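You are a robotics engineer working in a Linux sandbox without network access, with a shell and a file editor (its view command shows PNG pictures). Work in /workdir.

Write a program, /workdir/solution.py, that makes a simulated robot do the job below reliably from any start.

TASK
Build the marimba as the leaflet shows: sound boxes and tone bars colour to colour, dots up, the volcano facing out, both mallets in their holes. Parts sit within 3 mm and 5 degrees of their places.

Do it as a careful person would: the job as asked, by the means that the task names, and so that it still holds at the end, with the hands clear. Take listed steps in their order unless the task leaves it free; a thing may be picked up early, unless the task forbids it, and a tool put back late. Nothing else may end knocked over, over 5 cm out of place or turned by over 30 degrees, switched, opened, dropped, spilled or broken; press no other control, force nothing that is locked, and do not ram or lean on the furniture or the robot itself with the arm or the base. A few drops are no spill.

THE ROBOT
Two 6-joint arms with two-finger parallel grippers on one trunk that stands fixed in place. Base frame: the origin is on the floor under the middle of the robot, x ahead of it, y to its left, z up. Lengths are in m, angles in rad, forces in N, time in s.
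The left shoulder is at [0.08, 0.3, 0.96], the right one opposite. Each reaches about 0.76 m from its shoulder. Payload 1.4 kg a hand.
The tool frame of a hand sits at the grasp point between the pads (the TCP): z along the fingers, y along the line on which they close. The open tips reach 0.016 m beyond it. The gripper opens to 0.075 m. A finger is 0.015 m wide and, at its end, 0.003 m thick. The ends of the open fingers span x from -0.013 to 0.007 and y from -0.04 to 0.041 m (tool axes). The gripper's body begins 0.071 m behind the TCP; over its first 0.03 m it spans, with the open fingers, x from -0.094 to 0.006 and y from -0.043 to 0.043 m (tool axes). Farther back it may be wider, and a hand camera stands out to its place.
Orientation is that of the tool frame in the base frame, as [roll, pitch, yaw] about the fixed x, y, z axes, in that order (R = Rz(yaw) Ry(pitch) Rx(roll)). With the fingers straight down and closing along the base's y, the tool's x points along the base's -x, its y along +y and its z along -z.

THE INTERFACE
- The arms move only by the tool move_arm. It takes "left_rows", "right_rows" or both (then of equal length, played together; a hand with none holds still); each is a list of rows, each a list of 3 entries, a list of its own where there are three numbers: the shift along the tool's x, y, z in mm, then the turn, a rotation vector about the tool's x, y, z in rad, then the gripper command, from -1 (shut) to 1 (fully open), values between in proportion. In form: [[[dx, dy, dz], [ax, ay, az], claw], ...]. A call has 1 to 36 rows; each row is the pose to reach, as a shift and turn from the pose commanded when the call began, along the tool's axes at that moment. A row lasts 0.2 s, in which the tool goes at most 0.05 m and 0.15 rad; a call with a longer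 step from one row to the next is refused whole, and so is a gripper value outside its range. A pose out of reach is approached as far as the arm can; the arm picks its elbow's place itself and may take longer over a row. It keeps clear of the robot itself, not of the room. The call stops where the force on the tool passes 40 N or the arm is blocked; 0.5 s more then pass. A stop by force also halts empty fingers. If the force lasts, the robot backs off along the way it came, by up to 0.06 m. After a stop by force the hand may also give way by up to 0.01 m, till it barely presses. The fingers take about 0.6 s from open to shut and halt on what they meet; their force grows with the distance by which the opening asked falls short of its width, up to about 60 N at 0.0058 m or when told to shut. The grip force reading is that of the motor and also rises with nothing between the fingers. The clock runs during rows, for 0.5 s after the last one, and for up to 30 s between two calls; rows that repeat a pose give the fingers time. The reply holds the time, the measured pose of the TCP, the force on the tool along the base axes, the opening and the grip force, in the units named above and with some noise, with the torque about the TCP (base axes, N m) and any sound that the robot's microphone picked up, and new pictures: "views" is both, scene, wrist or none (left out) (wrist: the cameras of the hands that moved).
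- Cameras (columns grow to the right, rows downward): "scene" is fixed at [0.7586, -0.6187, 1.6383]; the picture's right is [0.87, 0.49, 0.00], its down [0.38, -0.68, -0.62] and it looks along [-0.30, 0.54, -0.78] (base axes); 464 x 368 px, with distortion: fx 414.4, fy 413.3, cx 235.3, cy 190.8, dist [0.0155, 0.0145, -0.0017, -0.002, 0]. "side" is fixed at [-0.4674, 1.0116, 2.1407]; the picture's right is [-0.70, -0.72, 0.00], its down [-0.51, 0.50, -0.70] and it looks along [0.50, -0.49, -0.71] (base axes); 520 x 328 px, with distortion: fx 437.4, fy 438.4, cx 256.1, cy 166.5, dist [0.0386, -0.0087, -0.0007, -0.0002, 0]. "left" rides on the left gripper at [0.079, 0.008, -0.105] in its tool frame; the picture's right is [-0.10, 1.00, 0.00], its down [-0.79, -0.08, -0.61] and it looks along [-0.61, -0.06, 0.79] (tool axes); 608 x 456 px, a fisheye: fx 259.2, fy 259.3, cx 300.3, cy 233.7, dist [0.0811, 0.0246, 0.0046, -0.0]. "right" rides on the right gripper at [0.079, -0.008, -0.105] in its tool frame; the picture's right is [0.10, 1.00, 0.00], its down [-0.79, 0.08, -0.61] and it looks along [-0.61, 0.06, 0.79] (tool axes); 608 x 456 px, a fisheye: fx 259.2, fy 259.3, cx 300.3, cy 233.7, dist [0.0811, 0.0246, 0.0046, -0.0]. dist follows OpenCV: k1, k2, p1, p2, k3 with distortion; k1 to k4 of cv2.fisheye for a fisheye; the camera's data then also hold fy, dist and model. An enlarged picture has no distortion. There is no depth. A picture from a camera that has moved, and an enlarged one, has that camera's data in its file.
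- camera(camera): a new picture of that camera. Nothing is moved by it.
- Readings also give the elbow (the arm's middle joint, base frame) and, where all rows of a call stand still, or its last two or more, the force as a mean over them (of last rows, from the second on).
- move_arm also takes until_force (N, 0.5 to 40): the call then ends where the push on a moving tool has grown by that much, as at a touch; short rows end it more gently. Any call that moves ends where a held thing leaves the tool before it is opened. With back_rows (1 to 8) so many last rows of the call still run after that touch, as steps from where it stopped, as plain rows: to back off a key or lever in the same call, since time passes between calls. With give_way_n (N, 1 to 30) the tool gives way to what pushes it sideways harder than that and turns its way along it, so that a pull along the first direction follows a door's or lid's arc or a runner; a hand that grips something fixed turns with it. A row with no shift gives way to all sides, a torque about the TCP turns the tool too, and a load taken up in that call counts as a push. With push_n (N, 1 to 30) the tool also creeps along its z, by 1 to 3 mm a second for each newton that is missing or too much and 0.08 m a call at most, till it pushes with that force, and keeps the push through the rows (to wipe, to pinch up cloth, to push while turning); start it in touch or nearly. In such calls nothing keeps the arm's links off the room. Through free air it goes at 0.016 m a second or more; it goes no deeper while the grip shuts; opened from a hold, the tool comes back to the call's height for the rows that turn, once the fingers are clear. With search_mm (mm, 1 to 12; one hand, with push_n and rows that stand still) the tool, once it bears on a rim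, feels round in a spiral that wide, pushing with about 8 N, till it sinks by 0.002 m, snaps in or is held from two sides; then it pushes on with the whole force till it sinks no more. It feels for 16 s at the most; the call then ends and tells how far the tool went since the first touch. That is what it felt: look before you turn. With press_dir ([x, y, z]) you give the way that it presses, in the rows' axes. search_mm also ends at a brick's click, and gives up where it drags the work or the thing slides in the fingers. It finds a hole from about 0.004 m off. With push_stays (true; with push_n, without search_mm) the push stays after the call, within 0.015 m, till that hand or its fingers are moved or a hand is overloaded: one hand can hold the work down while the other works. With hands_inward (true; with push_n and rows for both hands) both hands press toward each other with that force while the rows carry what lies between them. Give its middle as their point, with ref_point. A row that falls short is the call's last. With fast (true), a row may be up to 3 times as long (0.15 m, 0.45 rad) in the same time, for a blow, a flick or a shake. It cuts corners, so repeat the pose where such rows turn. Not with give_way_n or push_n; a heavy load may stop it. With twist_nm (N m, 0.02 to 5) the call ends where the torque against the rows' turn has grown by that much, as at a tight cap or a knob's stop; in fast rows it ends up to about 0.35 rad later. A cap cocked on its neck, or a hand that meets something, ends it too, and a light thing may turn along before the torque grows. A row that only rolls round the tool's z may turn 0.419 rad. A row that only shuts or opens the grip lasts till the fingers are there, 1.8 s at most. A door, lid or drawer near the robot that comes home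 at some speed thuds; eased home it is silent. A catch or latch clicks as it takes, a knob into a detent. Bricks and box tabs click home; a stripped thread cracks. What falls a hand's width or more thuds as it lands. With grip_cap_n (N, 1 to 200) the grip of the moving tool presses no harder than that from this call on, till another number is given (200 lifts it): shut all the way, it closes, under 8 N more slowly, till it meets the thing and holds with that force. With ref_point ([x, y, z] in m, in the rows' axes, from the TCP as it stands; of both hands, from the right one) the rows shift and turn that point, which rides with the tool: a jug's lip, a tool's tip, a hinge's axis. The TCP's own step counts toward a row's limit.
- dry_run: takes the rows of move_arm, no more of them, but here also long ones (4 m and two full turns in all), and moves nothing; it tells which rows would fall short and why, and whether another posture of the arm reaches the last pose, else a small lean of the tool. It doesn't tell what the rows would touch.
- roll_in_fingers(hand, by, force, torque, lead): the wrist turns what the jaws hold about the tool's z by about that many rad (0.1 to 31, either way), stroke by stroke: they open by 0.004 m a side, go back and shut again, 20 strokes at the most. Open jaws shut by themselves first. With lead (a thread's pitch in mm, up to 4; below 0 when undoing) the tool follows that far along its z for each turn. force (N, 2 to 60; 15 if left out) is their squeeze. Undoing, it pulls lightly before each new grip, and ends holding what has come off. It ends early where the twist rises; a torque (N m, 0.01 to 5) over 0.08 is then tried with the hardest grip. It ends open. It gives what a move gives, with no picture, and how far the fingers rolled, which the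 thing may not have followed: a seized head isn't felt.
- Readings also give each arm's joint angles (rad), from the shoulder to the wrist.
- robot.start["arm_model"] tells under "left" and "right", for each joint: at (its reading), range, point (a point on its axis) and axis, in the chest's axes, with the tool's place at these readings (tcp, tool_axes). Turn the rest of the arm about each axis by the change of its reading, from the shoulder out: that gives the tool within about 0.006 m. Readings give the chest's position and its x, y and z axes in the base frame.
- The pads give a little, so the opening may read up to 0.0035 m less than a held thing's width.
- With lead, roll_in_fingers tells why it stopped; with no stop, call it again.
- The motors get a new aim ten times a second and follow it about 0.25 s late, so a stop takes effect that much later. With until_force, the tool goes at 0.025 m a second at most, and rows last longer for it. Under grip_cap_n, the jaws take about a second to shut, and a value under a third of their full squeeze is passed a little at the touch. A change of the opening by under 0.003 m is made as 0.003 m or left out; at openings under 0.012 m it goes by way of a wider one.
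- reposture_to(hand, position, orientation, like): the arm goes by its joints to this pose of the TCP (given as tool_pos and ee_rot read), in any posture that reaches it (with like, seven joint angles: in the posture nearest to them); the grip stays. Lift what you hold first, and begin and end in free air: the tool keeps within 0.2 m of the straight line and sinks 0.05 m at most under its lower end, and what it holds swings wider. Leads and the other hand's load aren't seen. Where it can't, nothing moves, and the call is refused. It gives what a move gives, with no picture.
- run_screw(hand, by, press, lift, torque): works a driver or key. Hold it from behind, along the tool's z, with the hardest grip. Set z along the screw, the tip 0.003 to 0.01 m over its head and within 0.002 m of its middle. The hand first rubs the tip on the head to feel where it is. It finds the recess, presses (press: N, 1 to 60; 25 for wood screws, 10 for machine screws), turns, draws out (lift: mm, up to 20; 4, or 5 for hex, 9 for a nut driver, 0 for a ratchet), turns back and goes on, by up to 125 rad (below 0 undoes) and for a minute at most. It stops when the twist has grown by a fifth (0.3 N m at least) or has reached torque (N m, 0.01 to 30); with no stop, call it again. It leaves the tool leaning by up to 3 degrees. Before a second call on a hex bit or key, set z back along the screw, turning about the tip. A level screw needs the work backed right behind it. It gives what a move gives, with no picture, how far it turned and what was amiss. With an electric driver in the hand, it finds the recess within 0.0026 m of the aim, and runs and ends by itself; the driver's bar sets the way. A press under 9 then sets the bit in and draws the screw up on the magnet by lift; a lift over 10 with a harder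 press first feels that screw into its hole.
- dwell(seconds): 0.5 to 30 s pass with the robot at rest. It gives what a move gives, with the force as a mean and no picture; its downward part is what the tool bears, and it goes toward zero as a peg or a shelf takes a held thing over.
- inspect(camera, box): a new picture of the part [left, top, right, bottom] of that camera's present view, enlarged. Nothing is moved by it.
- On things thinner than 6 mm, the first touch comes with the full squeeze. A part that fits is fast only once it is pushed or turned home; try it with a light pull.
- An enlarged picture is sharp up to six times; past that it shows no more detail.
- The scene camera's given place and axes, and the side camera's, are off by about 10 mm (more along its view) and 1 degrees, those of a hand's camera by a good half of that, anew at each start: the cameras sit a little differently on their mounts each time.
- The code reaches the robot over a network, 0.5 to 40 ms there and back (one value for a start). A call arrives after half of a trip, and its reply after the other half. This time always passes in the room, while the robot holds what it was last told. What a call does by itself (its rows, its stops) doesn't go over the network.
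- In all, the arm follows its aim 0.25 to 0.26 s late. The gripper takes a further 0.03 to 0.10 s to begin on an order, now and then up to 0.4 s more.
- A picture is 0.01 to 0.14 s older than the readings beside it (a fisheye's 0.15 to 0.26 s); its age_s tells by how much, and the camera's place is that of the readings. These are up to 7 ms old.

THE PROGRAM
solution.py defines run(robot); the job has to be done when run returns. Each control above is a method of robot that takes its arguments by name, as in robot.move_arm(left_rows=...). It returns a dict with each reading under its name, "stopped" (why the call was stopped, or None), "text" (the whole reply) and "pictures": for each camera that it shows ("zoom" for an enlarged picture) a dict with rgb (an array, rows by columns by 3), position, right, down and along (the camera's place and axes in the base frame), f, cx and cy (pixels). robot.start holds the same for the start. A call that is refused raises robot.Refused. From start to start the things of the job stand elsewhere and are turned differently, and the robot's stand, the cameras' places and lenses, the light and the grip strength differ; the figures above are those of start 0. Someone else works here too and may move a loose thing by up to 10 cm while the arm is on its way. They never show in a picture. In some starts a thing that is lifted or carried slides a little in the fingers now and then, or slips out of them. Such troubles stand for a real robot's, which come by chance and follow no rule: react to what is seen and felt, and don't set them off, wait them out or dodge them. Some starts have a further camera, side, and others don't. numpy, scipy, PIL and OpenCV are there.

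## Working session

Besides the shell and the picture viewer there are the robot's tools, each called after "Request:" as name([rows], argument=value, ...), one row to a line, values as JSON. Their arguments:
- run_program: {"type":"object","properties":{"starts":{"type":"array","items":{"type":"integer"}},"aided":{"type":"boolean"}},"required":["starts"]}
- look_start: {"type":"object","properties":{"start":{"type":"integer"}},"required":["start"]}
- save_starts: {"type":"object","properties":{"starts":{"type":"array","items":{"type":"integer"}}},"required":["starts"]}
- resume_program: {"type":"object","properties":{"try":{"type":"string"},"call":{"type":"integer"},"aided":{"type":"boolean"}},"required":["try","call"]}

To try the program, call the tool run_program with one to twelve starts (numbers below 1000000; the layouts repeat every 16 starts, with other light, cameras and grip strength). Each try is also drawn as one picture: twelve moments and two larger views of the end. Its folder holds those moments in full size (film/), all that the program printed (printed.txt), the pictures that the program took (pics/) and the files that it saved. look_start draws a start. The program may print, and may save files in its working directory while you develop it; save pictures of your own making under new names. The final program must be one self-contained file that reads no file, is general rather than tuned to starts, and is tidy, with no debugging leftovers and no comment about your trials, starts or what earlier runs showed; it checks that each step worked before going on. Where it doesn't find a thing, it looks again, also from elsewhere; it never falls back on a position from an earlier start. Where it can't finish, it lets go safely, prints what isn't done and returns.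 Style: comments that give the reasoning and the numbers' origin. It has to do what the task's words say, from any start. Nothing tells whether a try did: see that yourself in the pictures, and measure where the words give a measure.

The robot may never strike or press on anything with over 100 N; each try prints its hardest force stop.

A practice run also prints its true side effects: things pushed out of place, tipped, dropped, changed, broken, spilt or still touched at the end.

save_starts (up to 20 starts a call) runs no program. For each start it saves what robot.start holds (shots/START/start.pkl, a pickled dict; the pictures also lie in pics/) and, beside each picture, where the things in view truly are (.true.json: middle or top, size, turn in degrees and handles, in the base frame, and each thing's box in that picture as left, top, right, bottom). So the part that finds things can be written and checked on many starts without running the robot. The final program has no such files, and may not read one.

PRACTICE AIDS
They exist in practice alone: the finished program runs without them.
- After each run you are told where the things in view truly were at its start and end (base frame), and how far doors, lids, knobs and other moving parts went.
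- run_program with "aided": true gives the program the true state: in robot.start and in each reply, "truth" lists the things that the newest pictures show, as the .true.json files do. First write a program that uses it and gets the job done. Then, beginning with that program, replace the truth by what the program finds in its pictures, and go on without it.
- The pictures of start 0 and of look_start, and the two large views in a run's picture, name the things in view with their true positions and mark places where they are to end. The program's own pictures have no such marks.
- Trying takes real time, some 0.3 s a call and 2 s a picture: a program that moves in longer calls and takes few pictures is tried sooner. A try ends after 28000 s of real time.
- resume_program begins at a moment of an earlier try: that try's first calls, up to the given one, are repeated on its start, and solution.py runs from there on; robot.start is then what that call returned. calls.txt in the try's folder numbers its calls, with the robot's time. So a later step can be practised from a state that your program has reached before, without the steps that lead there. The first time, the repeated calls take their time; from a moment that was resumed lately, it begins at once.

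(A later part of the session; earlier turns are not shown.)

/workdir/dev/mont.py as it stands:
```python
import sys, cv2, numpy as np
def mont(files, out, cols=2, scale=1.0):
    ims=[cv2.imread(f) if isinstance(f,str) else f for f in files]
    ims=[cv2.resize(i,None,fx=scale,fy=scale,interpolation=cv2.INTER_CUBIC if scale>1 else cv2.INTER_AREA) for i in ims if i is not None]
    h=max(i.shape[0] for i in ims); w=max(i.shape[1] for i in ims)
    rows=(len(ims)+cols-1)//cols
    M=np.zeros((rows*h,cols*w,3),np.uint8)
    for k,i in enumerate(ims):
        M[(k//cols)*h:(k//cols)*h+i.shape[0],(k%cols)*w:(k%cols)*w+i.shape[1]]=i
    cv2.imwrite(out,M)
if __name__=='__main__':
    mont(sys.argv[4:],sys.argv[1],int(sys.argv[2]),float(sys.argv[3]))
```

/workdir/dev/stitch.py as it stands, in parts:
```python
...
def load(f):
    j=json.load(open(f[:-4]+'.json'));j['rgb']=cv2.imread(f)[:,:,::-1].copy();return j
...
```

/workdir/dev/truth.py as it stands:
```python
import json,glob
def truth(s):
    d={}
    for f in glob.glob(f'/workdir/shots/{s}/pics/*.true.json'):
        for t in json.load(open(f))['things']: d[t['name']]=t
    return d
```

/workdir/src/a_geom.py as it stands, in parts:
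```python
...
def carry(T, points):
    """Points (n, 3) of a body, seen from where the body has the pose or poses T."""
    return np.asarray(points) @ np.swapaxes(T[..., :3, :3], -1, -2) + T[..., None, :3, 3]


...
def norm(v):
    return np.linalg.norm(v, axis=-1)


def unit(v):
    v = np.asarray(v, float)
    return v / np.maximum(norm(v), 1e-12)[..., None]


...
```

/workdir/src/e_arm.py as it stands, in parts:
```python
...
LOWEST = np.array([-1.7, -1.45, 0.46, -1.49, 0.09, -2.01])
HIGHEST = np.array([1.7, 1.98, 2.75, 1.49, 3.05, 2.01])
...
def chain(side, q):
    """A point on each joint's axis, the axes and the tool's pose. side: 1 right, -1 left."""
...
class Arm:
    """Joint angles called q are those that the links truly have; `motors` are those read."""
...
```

View /workdir/v/a.png

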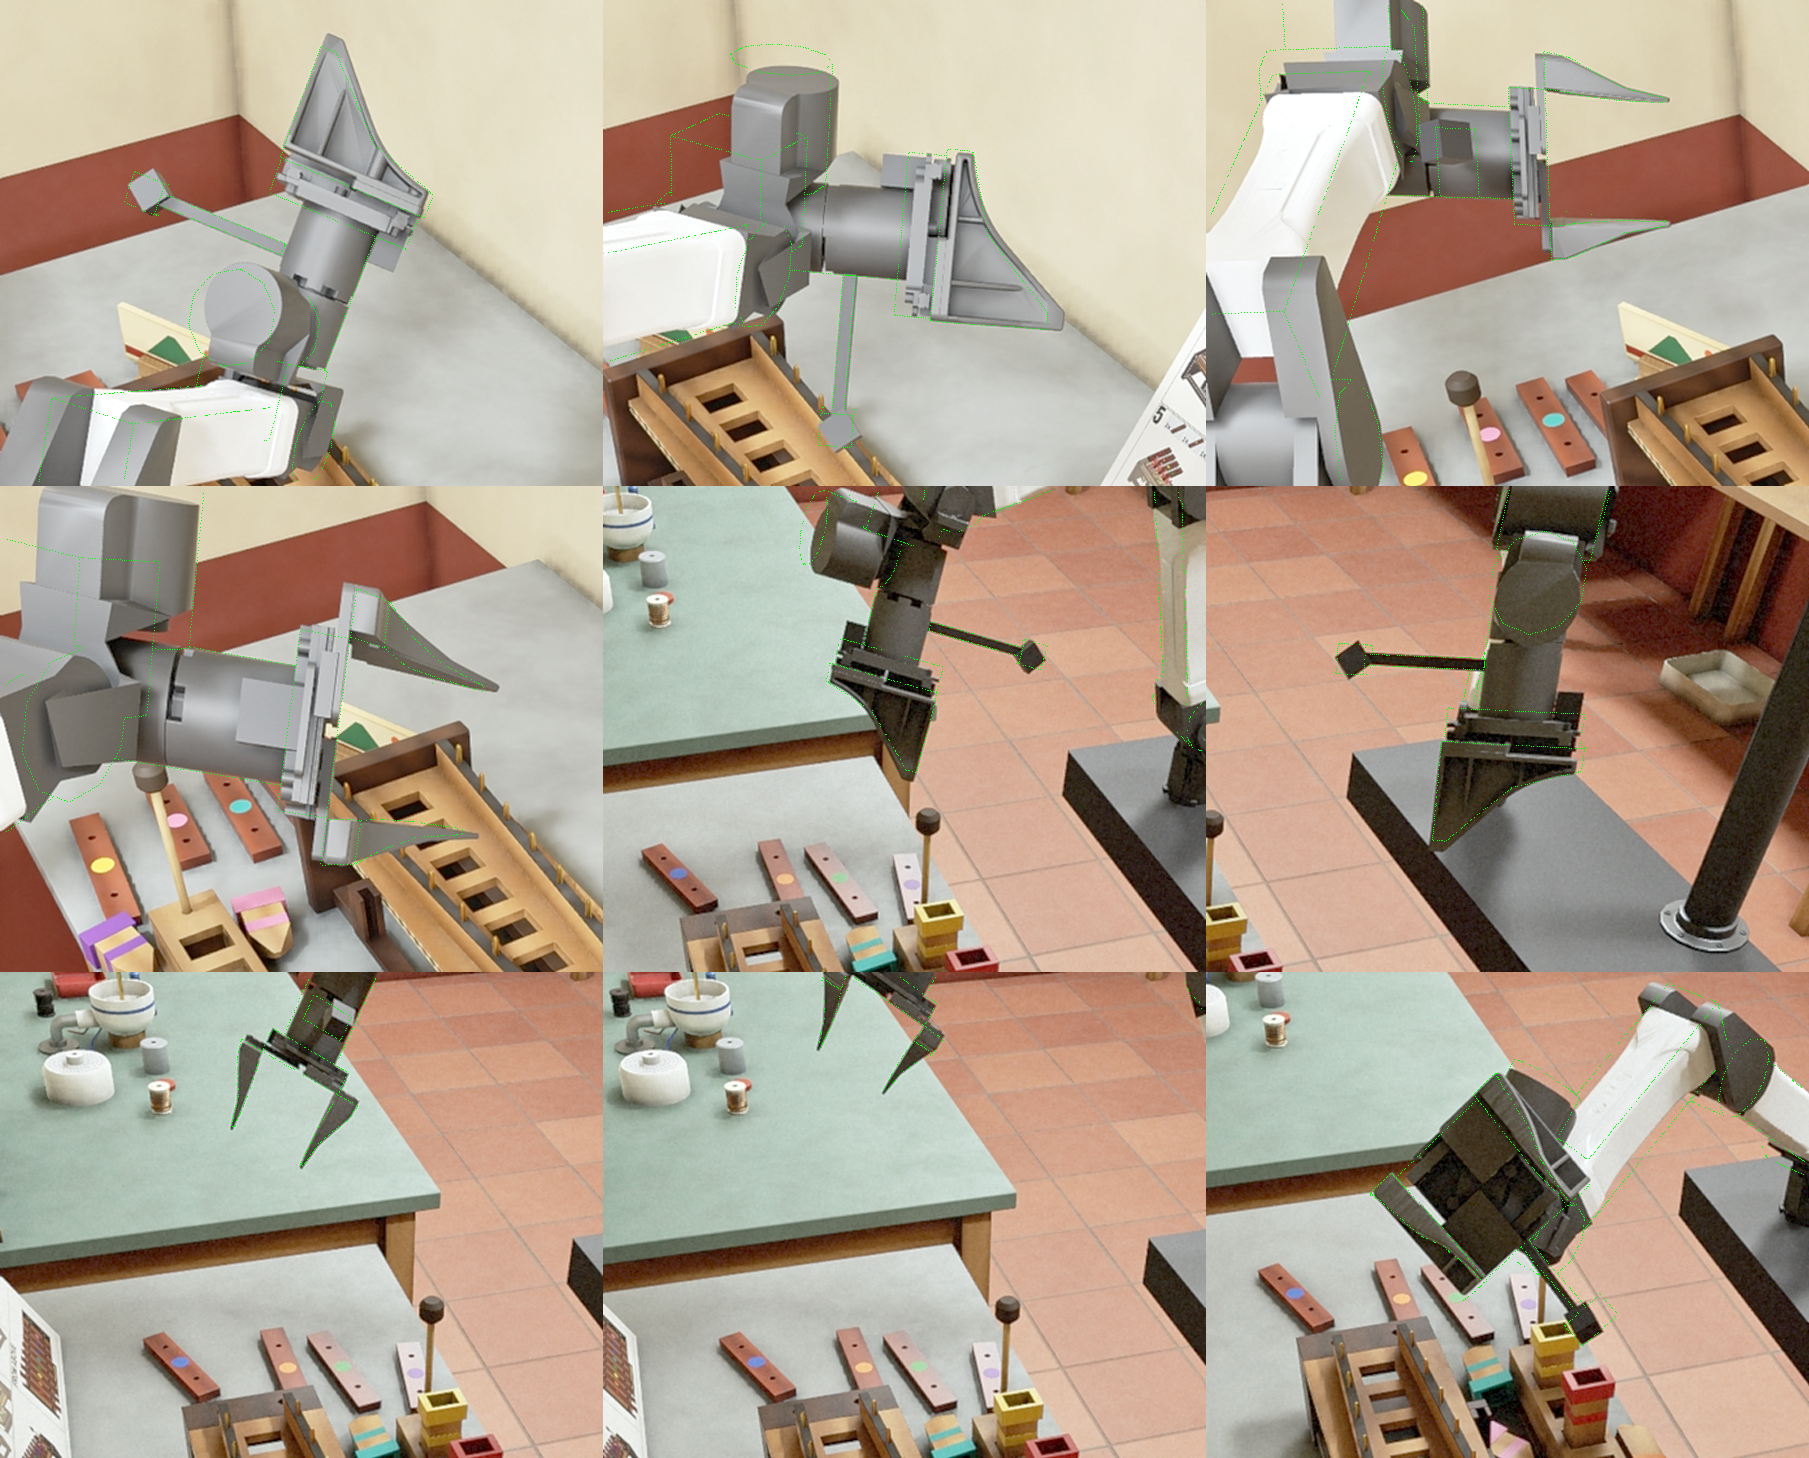

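```bash
cd /workdir && df -h . | tail -1 && cat > dev/m6.py <<'E'
from lib import *
from scipy.optimize import minimize
st=pickle.load(open('shots/10/start.pkl','rb'))
class Rb: start=st
a=Arm(Rb,'right')
PT=np.array([[0,.04,.018],[0,-.04,.018],[.1,0,-.105],[-.1,.065,-.05],[-.1,-.065,-.05],[0,.065,-.06],[0,-.065,-.06]])
ax=unit([0,-.27,1])
want=[((.27,.42,1.13),(.42,.47)),((.42,.50,1.12),(.62,.36)),((.50,.38,1.12),(.58,.12)),((.60,.20,1.12),(.70,.14)),((.52,.08,1.14),(.42,.18)),((.40,.08,1.12),(.34,.08)),((.22,.12,1.14),(.46,.02)),((.20,.28,1.14),(.33,.18)),((.25,.33,1.05),(.54,.10))]
rng=np.random.default_rng(0);Q=rng.uniform(LOWEST+.05,HIGHEST-.05,(400000,6));Q[:,0]=rng.uniform(-.8,1.2,len(Q));Q=Q[Q[:,2]>.8]
def cost(Q,c,t):
    P,A,T=chain(1,Q);C=T@a.mount;pts=carry(T,PT);c=np.array([c[0],-c[1],c[2]]);t=np.array([t[0],-t[1],.77])
    ang=np.arccos(np.clip((unit(t-C[...,:3,3])*(C[...,:3,:3]@ax)).sum(-1),-1,1))
    bad=np.maximum(.985-pts[...,2].min(-1),0)+np.maximum(pts[...,0].max(-1)-.63,0)+np.maximum(1.02-P[...,3:,2].min(-1),0)+np.maximum(.17-pts[...,0].min(-1),0)
    lim=(np.maximum(LOWEST+[0,.05,.3,.05,.05,.05]-Q,0)+np.maximum(Q-HIGHEST+.05,0)).sum(-1)
    return (norm(C[...,:3,3]-c)/.04)**2+(ang/.1)**2+(bad/.003)**2+(lim/.01)**2
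out=[]
for c,t in want:
    k=cost(Q,c,t);rs=sorted([minimize(cost,Q[i],(c,t)) for i in np.argsort(k)[:4]],key=lambda r:r.fun);q=rs[0].x;out.append(q);print(q,round(rs[0].fun,1),(chain(1,q)[2]@a.mount)[:3,3],chain(1,q)[2][:3,3])
out=np.array([[-.9,-.1,1.6,1.4,1.57,0]]+out+[[-.9,-.1,1.6,1.4,1.57,0]])
for p,q in zip(out,out[1:]):
    w=p+(q-p)*np.linspace(0,1,30)[:,None];pts=carry(chain(1,w)[2],PT);print(pts[...,2].min().round(3),pts[...,0].max().round(3),end=' | ')
print(out[1:-1].round(2).tolist())
E
python dev/m6.py
```

```text
/dev/vda        252G  1.8G   80G   3% /
[-0.05  0.04  1.73  1.22  1.99 -0.78] 0.0 [ 0.27 -0.42  1.13] [ 0.34 -0.41  1.02]
[-0.21  0.33  1.3   1.11  1.53 -1.38] 0.0 [ 0.42 -0.5   1.12] [ 0.48 -0.43  1.03]
[ 0.06  0.38  1.2   1.22  1.34 -1.66] 0.0 [ 0.5  -0.38  1.12] [ 0.51 -0.28  1.04]
[ 0.42  0.62  1.1   0.91  1.89 -1.96] 0.4 [ 0.58 -0.2   1.14] [ 0.59 -0.16  1.01]
[ 0.72  0.49  1.23  1.44  2.   -1.96] 1.8 [ 0.48 -0.1   1.13] [ 0.44 -0.11  1.01]
[ 0.88  0.2   1.57  1.3   1.79 -1.96] 0.0 [ 0.4  -0.08  1.12] [ 0.35 -0.07  1.  ]
[ 0.32 -0.16  1.86  1.04  1.19  1.1 ] 0.0 [ 0.22 -0.12  1.14] [ 0.31 -0.11  1.04]
[-0.54 -0.18  2.07  1.44  0.95  0.67] 0.0 [ 0.2  -0.28  1.14] [ 0.25 -0.28  1.02]
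[ 0.08 -0.22  1.97  0.93  1.31 -0.48] 0.0 [ 0.25 -0.33  1.05] [ 0.34 -0.25  1.  ]
0.986 0.451 | 0.986 0.554 | 0.997 0.555 | 0.985 0.63 | 0.983 0.63 | 0.985 0.494 | 0.975 0.418 | 0.985 0.415 | 0.956 0.431 | 0.985 0.431 | [[-0.05, 0.04, 1.73, 1.22, 1.99, -0.78], [-0.21, 0.33, 1.3, 1.11, 1.53, -1.38], [0.06, 0.38, 1.2, 1.22, 1.34, -1.66], [0.42, 0.62, 1.1, 0.91, 1.89, -1.96], [0.72, 0.49, 1.23, 1.44, 2.0, -1.96], [0.88, 0.2, 1.57, 1.3, 1.79, -1.96], [0.32, -0.16, 1.86, 1.04, 1.19, 1.1], [-0.54, -0.18, 2.07, 1.44, 0.95, 0.67], [0.08, -0.22, 1.97, 0.93, 1.31, -0.48]]
```

```bash
cd /workdir && ls && ls src dev && wc -l src/*.py dev/*.py
```

```text
dev
pics
runs
shots
solution.py
src
start0
v
dev:
build.py
kin.py
lib.py
m1.py
m2.py
m3.py
m4.py
m5.py
m6.py
mont.py
pmodels.py
spy.py
stitch.py
survey_base.py
top.py
tri.py
truth.py
x1.py
x2.py

src:
a_geom.py
b_shape.py
d_fit.py
e_arm.py
  101 src/a_geom.py
  136 src/b_shape.py
  241 src/d_fit.py
  200 src/e_arm.py
    5 dev/build.py
   37 dev/kin.py
   25 dev/lib.py
   23 dev/m1.py
   25 dev/m2.py
   40 dev/m3.py
   20 dev/m4.py
   26 dev/m5.py
   22 dev/m6.py
   12 dev/mont.py
   84 dev/pmodels.py
    9 dev/spy.py
   20 dev/stitch.py
   30 dev/survey_base.py
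   15 dev/top.py
   59 dev/tri.py
    6 dev/truth.py
   38 dev/x1.py
   30 dev/x2.py
 1204 total
```

```bash
cd /workdir && cat src/a_geom.py src/b_shape.py
```

```text
import itertools

import cv2
import numpy as np
from scipy.spatial import ConvexHull
from scipy.spatial.transform import Rotation

# ======================================================================================
# Rigid motions
# ======================================================================================

MM = 1e-3
DEG = np.pi / 180
UP = np.array([0.0, 0.0, 1.0])


def turn_about(axis, angle):
    """Rotation matrices about the x, y or z axis (0, 1, 2); angle may be an array."""
    angle = np.asarray(angle, float)
    R = np.zeros(angle.shape + (3, 3))
    i, j = (axis + 1) % 3, (axis + 2) % 3
    R[..., axis, axis] = 1
    R[..., i, i] = R[..., j, j] = np.cos(angle)
    R[..., j, i] = np.sin(angle)
    R[..., i, j] = -np.sin(angle)
    return R


def rx(angle):
    return turn_about(0, angle)


def ry(angle):
    return turn_about(1, angle)


def rz(angle):
    return turn_about(2, angle)


def pose(R=np.eye(3), p=(0, 0, 0)):
    """4 x 4 poses from rotations and positions; either may be a stack."""
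    R, p = np.asarray(R, float), np.asarray(p, float)
    T = np.zeros(np.broadcast_shapes(R.shape[:-2], p.shape[:-1]) + (4, 4))
    T[..., :3, :3], T[..., :3, 3], T[..., 3, 3] = R, p, 1
    return T


def shift(p):
    return pose(p=p)


def inv(T):
    Rt = np.swapaxes(T[..., :3, :3], -1, -2)
    return pose(Rt, -(Rt @ T[..., :3, 3:])[..., 0])


def carry(T, points):
    """Points (n, 3) of a body, seen from where the body has the pose or poses T."""
    return np.asarray(points) @ np.swapaxes(T[..., :3, :3], -1, -2) + T[..., None, :3, 3]


def spot(T, point):
    return T[..., :3, :3] @ np.asarray(point, float) + T[..., :3, 3]


def rexp(v):
    return Rotation.from_rotvec(v).as_matrix()


def rlog(R):
    return Rotation.from_matrix(R).as_rotvec()


def norm(v):
    return np.linalg.norm(v, axis=-1)


def unit(v):
    v = np.asarray(v, float)
    return v / np.maximum(norm(v), 1e-12)[..., None]


def gap(A, B):
    """Distance and angle between two poses."""
    return norm(A[:3, 3] - B[:3, 3]), norm(rlog(A[:3, :3].T @ B[:3, :3]))


def blend(A, B, shares):
    """Poses on the straight way from A to B."""
    shares = np.asarray(shares, float)[..., None]
    turn = rlog(A[:3, :3].T @ B[:3, :3])
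    return pose(A[:3, :3] @ rexp(shares * turn), A[:3, 3] + shares * (B[:3, 3] - A[:3, 3]))


def heading(T):
    return np.arctan2(T[1, 0], T[0, 0])


def grid(*axes):
    return np.array(list(itertools.product(*axes)), float)
# ======================================================================================
# Shapes: unions of convex pieces, which can be hit by rays and whose edges can be sought
# ======================================================================================

# What a surface is made of, with its usual sRGB colour where the table looks mid grey.
PAINTS = {
    "red": (200, 45, 38), "orange": (226, 128, 48), "yellow": (228, 200, 70), "green": (76, 168, 72),
    "teal": (58, 162, 150), "blue": (52, 86, 186), "purple": (122, 62, 170), "pink": (222, 140, 180),
    "wood": (186, 132, 72), "dark": (58, 34, 24), "felt": (52, 50, 46), "brass": (160, 105, 35),
    "bar": (140, 60, 42), "hole": (22, 12, 8), "cream": (216, 200, 148), "stick": (198, 160, 96),
    "head": (66, 52, 42), "robot": (50, 47, 47), "table": (150, 150, 148), "paper": (215, 215, 212),
    "pine": (28, 88, 44), "maroon": (120, 22, 18), "unknown": (150, 130, 110),
}
PAINT = {name: k for k, name in enumerate(PAINTS)}
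COLOURS = list(PAINTS)[:8]
EDGE_STEP = 1.5 * MM


def cuboid(xs, ys, zs):
    return grid(xs, ys, zs)


def frustum(*levels):
    """Rectangles (half x, half y, z) round the z axis."""
    return np.vstack([grid((-x, x), (-y, y), (z,)) for x, y, z in levels])


def lathe(x, y, levels, sides=12):
    """Circles (radius, z) round an upright axis, as polygons of the same mean radius."""
    a = (np.arange(sides) + 0.5) * 2 * np.pi / sides
    grow = 2 / (1 + np.cos(np.pi / sides))
    return np.vstack([np.c_[x + r * grow * np.cos(a), y + r * grow * np.sin(a), np.full(sides, z)]
                      for r, z in levels])


class Shape:
    """pieces: (corners in mm, paint[, "round" or "mute"]). Of a round piece only the outline
    and the sharp rims show as edges; a mute piece hides things but its edges aren't sought.
    blocks: the coarser boxes that the hands keep clear of, as (xs, ys, zs[, yaw]) in mm."""

    def __init__(self, pieces, blocks=()):
        self.corners = [np.asarray(piece[0], float) * MM for piece in pieces]
        self.paints = np.array([PAINT[piece[1]] for piece in pieces])
        planes = [self.faces(corners) for corners in self.corners]
        most = max(map(len, planes))
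        padded = np.array([np.vstack([p, np.tile(p[0], (most - len(p), 1))]) for p in planes], np.float32)
        self.normals, self.offsets = padded[..., :3].copy(), padded[..., 3].copy()
        self.centres = np.array([(c.min(0) + c.max(0)) / 2 for c in self.corners], np.float32)
        self.radii = np.array([norm(c - m).max() for c, m in zip(self.corners, self.centres)], np.float32)
        everything = np.vstack(self.corners)
        self.low, self.high = everything.min(0), everything.max(0)
        self.middle, self.radius = (self.low + self.high) / 2, norm(self.high - self.low) / 2
        self.hull = everything[ConvexHull(everything).vertices]
        self.sample_edges(planes, [piece[2] if len(piece) > 2 else "" for piece in pieces])
        self.blocks = [(pose(rz(b[3] if len(b) > 3 else 0), np.mean(b[:3], 1) * MM), np.ptp(b[:3], 1) * MM / 2)
                       for b in blocks]

    @staticmethod
    def faces(corners):
        found = []
        for plane in ConvexHull(corners).equations:
            if not any(np.abs(plane - other).max() < 1e-5 for other in found):
                found.append(plane)
        return np.array(found)

    def sample_edges(self, planes, styles):
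        rows = []
        for k, (corners, faces, style) in enumerate(zip(self.corners, planes, styles)):
            if style == "mute":
                continue
            on = np.abs(corners @ faces[:, :3].T + faces[:, 3]) < 1e-6
            for i, j in zip(*np.nonzero(np.triu(on.astype(int) @ on.T >= 2, 1))):
                first, second = faces[on[i] & on[j], :3][:2]
                length = norm(corners[j] - corners[i])
                count = int(round(length / EDGE_STEP + 0.1))
                soft = style == "round" and first @ second > 0.68
                for share in (np.arange(count) + 0.5) / max(count, 1):
                    rows.append([*(corners[i] + share * (corners[j] - corners[i])),
                                 *(corners[j] - corners[i]) / length, *first, *second, soft, k, i, j, share])
        rows = np.array(rows).reshape(-1, 17)
        outside = rows[:, :3] + 0.2 * MM * unit(rows[:, 6:9] + rows[:, 9:12])
        rows = rows[self.depth_inside(outside) < 0]
        # In random order, so that any leading share of the samples is spread over all the edges.
        rows = rows[np.random.default_rng(0).permutation(len(rows))]
        self.edge_points, self.edge_ways = rows[:, :3], rows[:, 3:6]
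        self.edge_faces, self.edge_soft = rows[:, 6:12].reshape(-1, 2, 3), rows[:, 12] > 0
        self.edge_source = rows[:, 13:]

    def depth_inside(self, points):
        """How deep each point lies in the shape; below zero outside."""
        return np.max([-(points @ n.T + d).max(1) for n, d in zip(self.normals, self.offsets)], 0)

    def cast(self, origin, rays):
        """For the unit rays that hit: their index, the distance, the piece and the face's normal."""
        origin, rays = origin.astype(np.float32), rays.astype(np.float32)
        towards = self.centres - origin
        along = rays @ towards.T
        ray, piece = np.nonzero((along ** 2 > (towards ** 2).sum(1) - self.radii ** 2) & (along > -self.radii))
        slope = np.einsum("pkc,pc->pk", self.normals[piece], rays[ray])
        slope[np.abs(slope) < 1e-9] = 1e-9
        reach = -(self.normals @ origin + self.offsets)[piece] / slope
        entries = np.where(slope < 0, reach, -np.inf)
        face, entry = entries.argmax(1), entries.max(1)
        hits = np.nonzero((entry < np.where(slope > 0, reach, np.inf).min(1)) & (entry > 0))[0]
        hits = hits[np.argsort(entry[hits])]
        hits = hits[np.unique(ray[hits], return_index=True)[1]]
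        return ray[hits], entry[hits], piece[hits], self.normals[piece[hits], face[hits]]


class Thing:
    """A shape at a pose in the base frame."""

    def __init__(self, name, shape, T):
        self.name, self.shape, self.T = name, shape, T

    @property
    def centre(self):
        return spot(self.T, self.shape.middle)


def trace(origin, rays, things):
    """What each ray meets first: distance, index of the thing (-1: none), paint, normal."""
    depth, owner = np.full(len(rays), 9.0), np.full(len(rays), -1)
    paint, normal = np.full(len(rays), PAINT["unknown"]), np.tile(UP, (len(rays), 1))
    for k, thing in enumerate(things):
        towards, R = thing.centre - origin, thing.T[:3, :3]
        along = rays @ towards
        near = np.nonzero((along ** 2 > towards @ towards - thing.shape.radius ** 2)
                          & (along > -thing.shape.radius))[0]
        if len(near):
            ray, distance, piece, face = thing.shape.cast((origin - thing.T[:3, 3]) @ R, rays[near] @ R)
            first = distance < depth[near[ray]]
            ray = near[ray[first]]
            depth[ray], owner[ray] = distance[first], k
            paint[ray], normal[ray] = thing.shape.paints[piece[first]], face[first] @ R.T
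    return depth, owner, paint, normal
```

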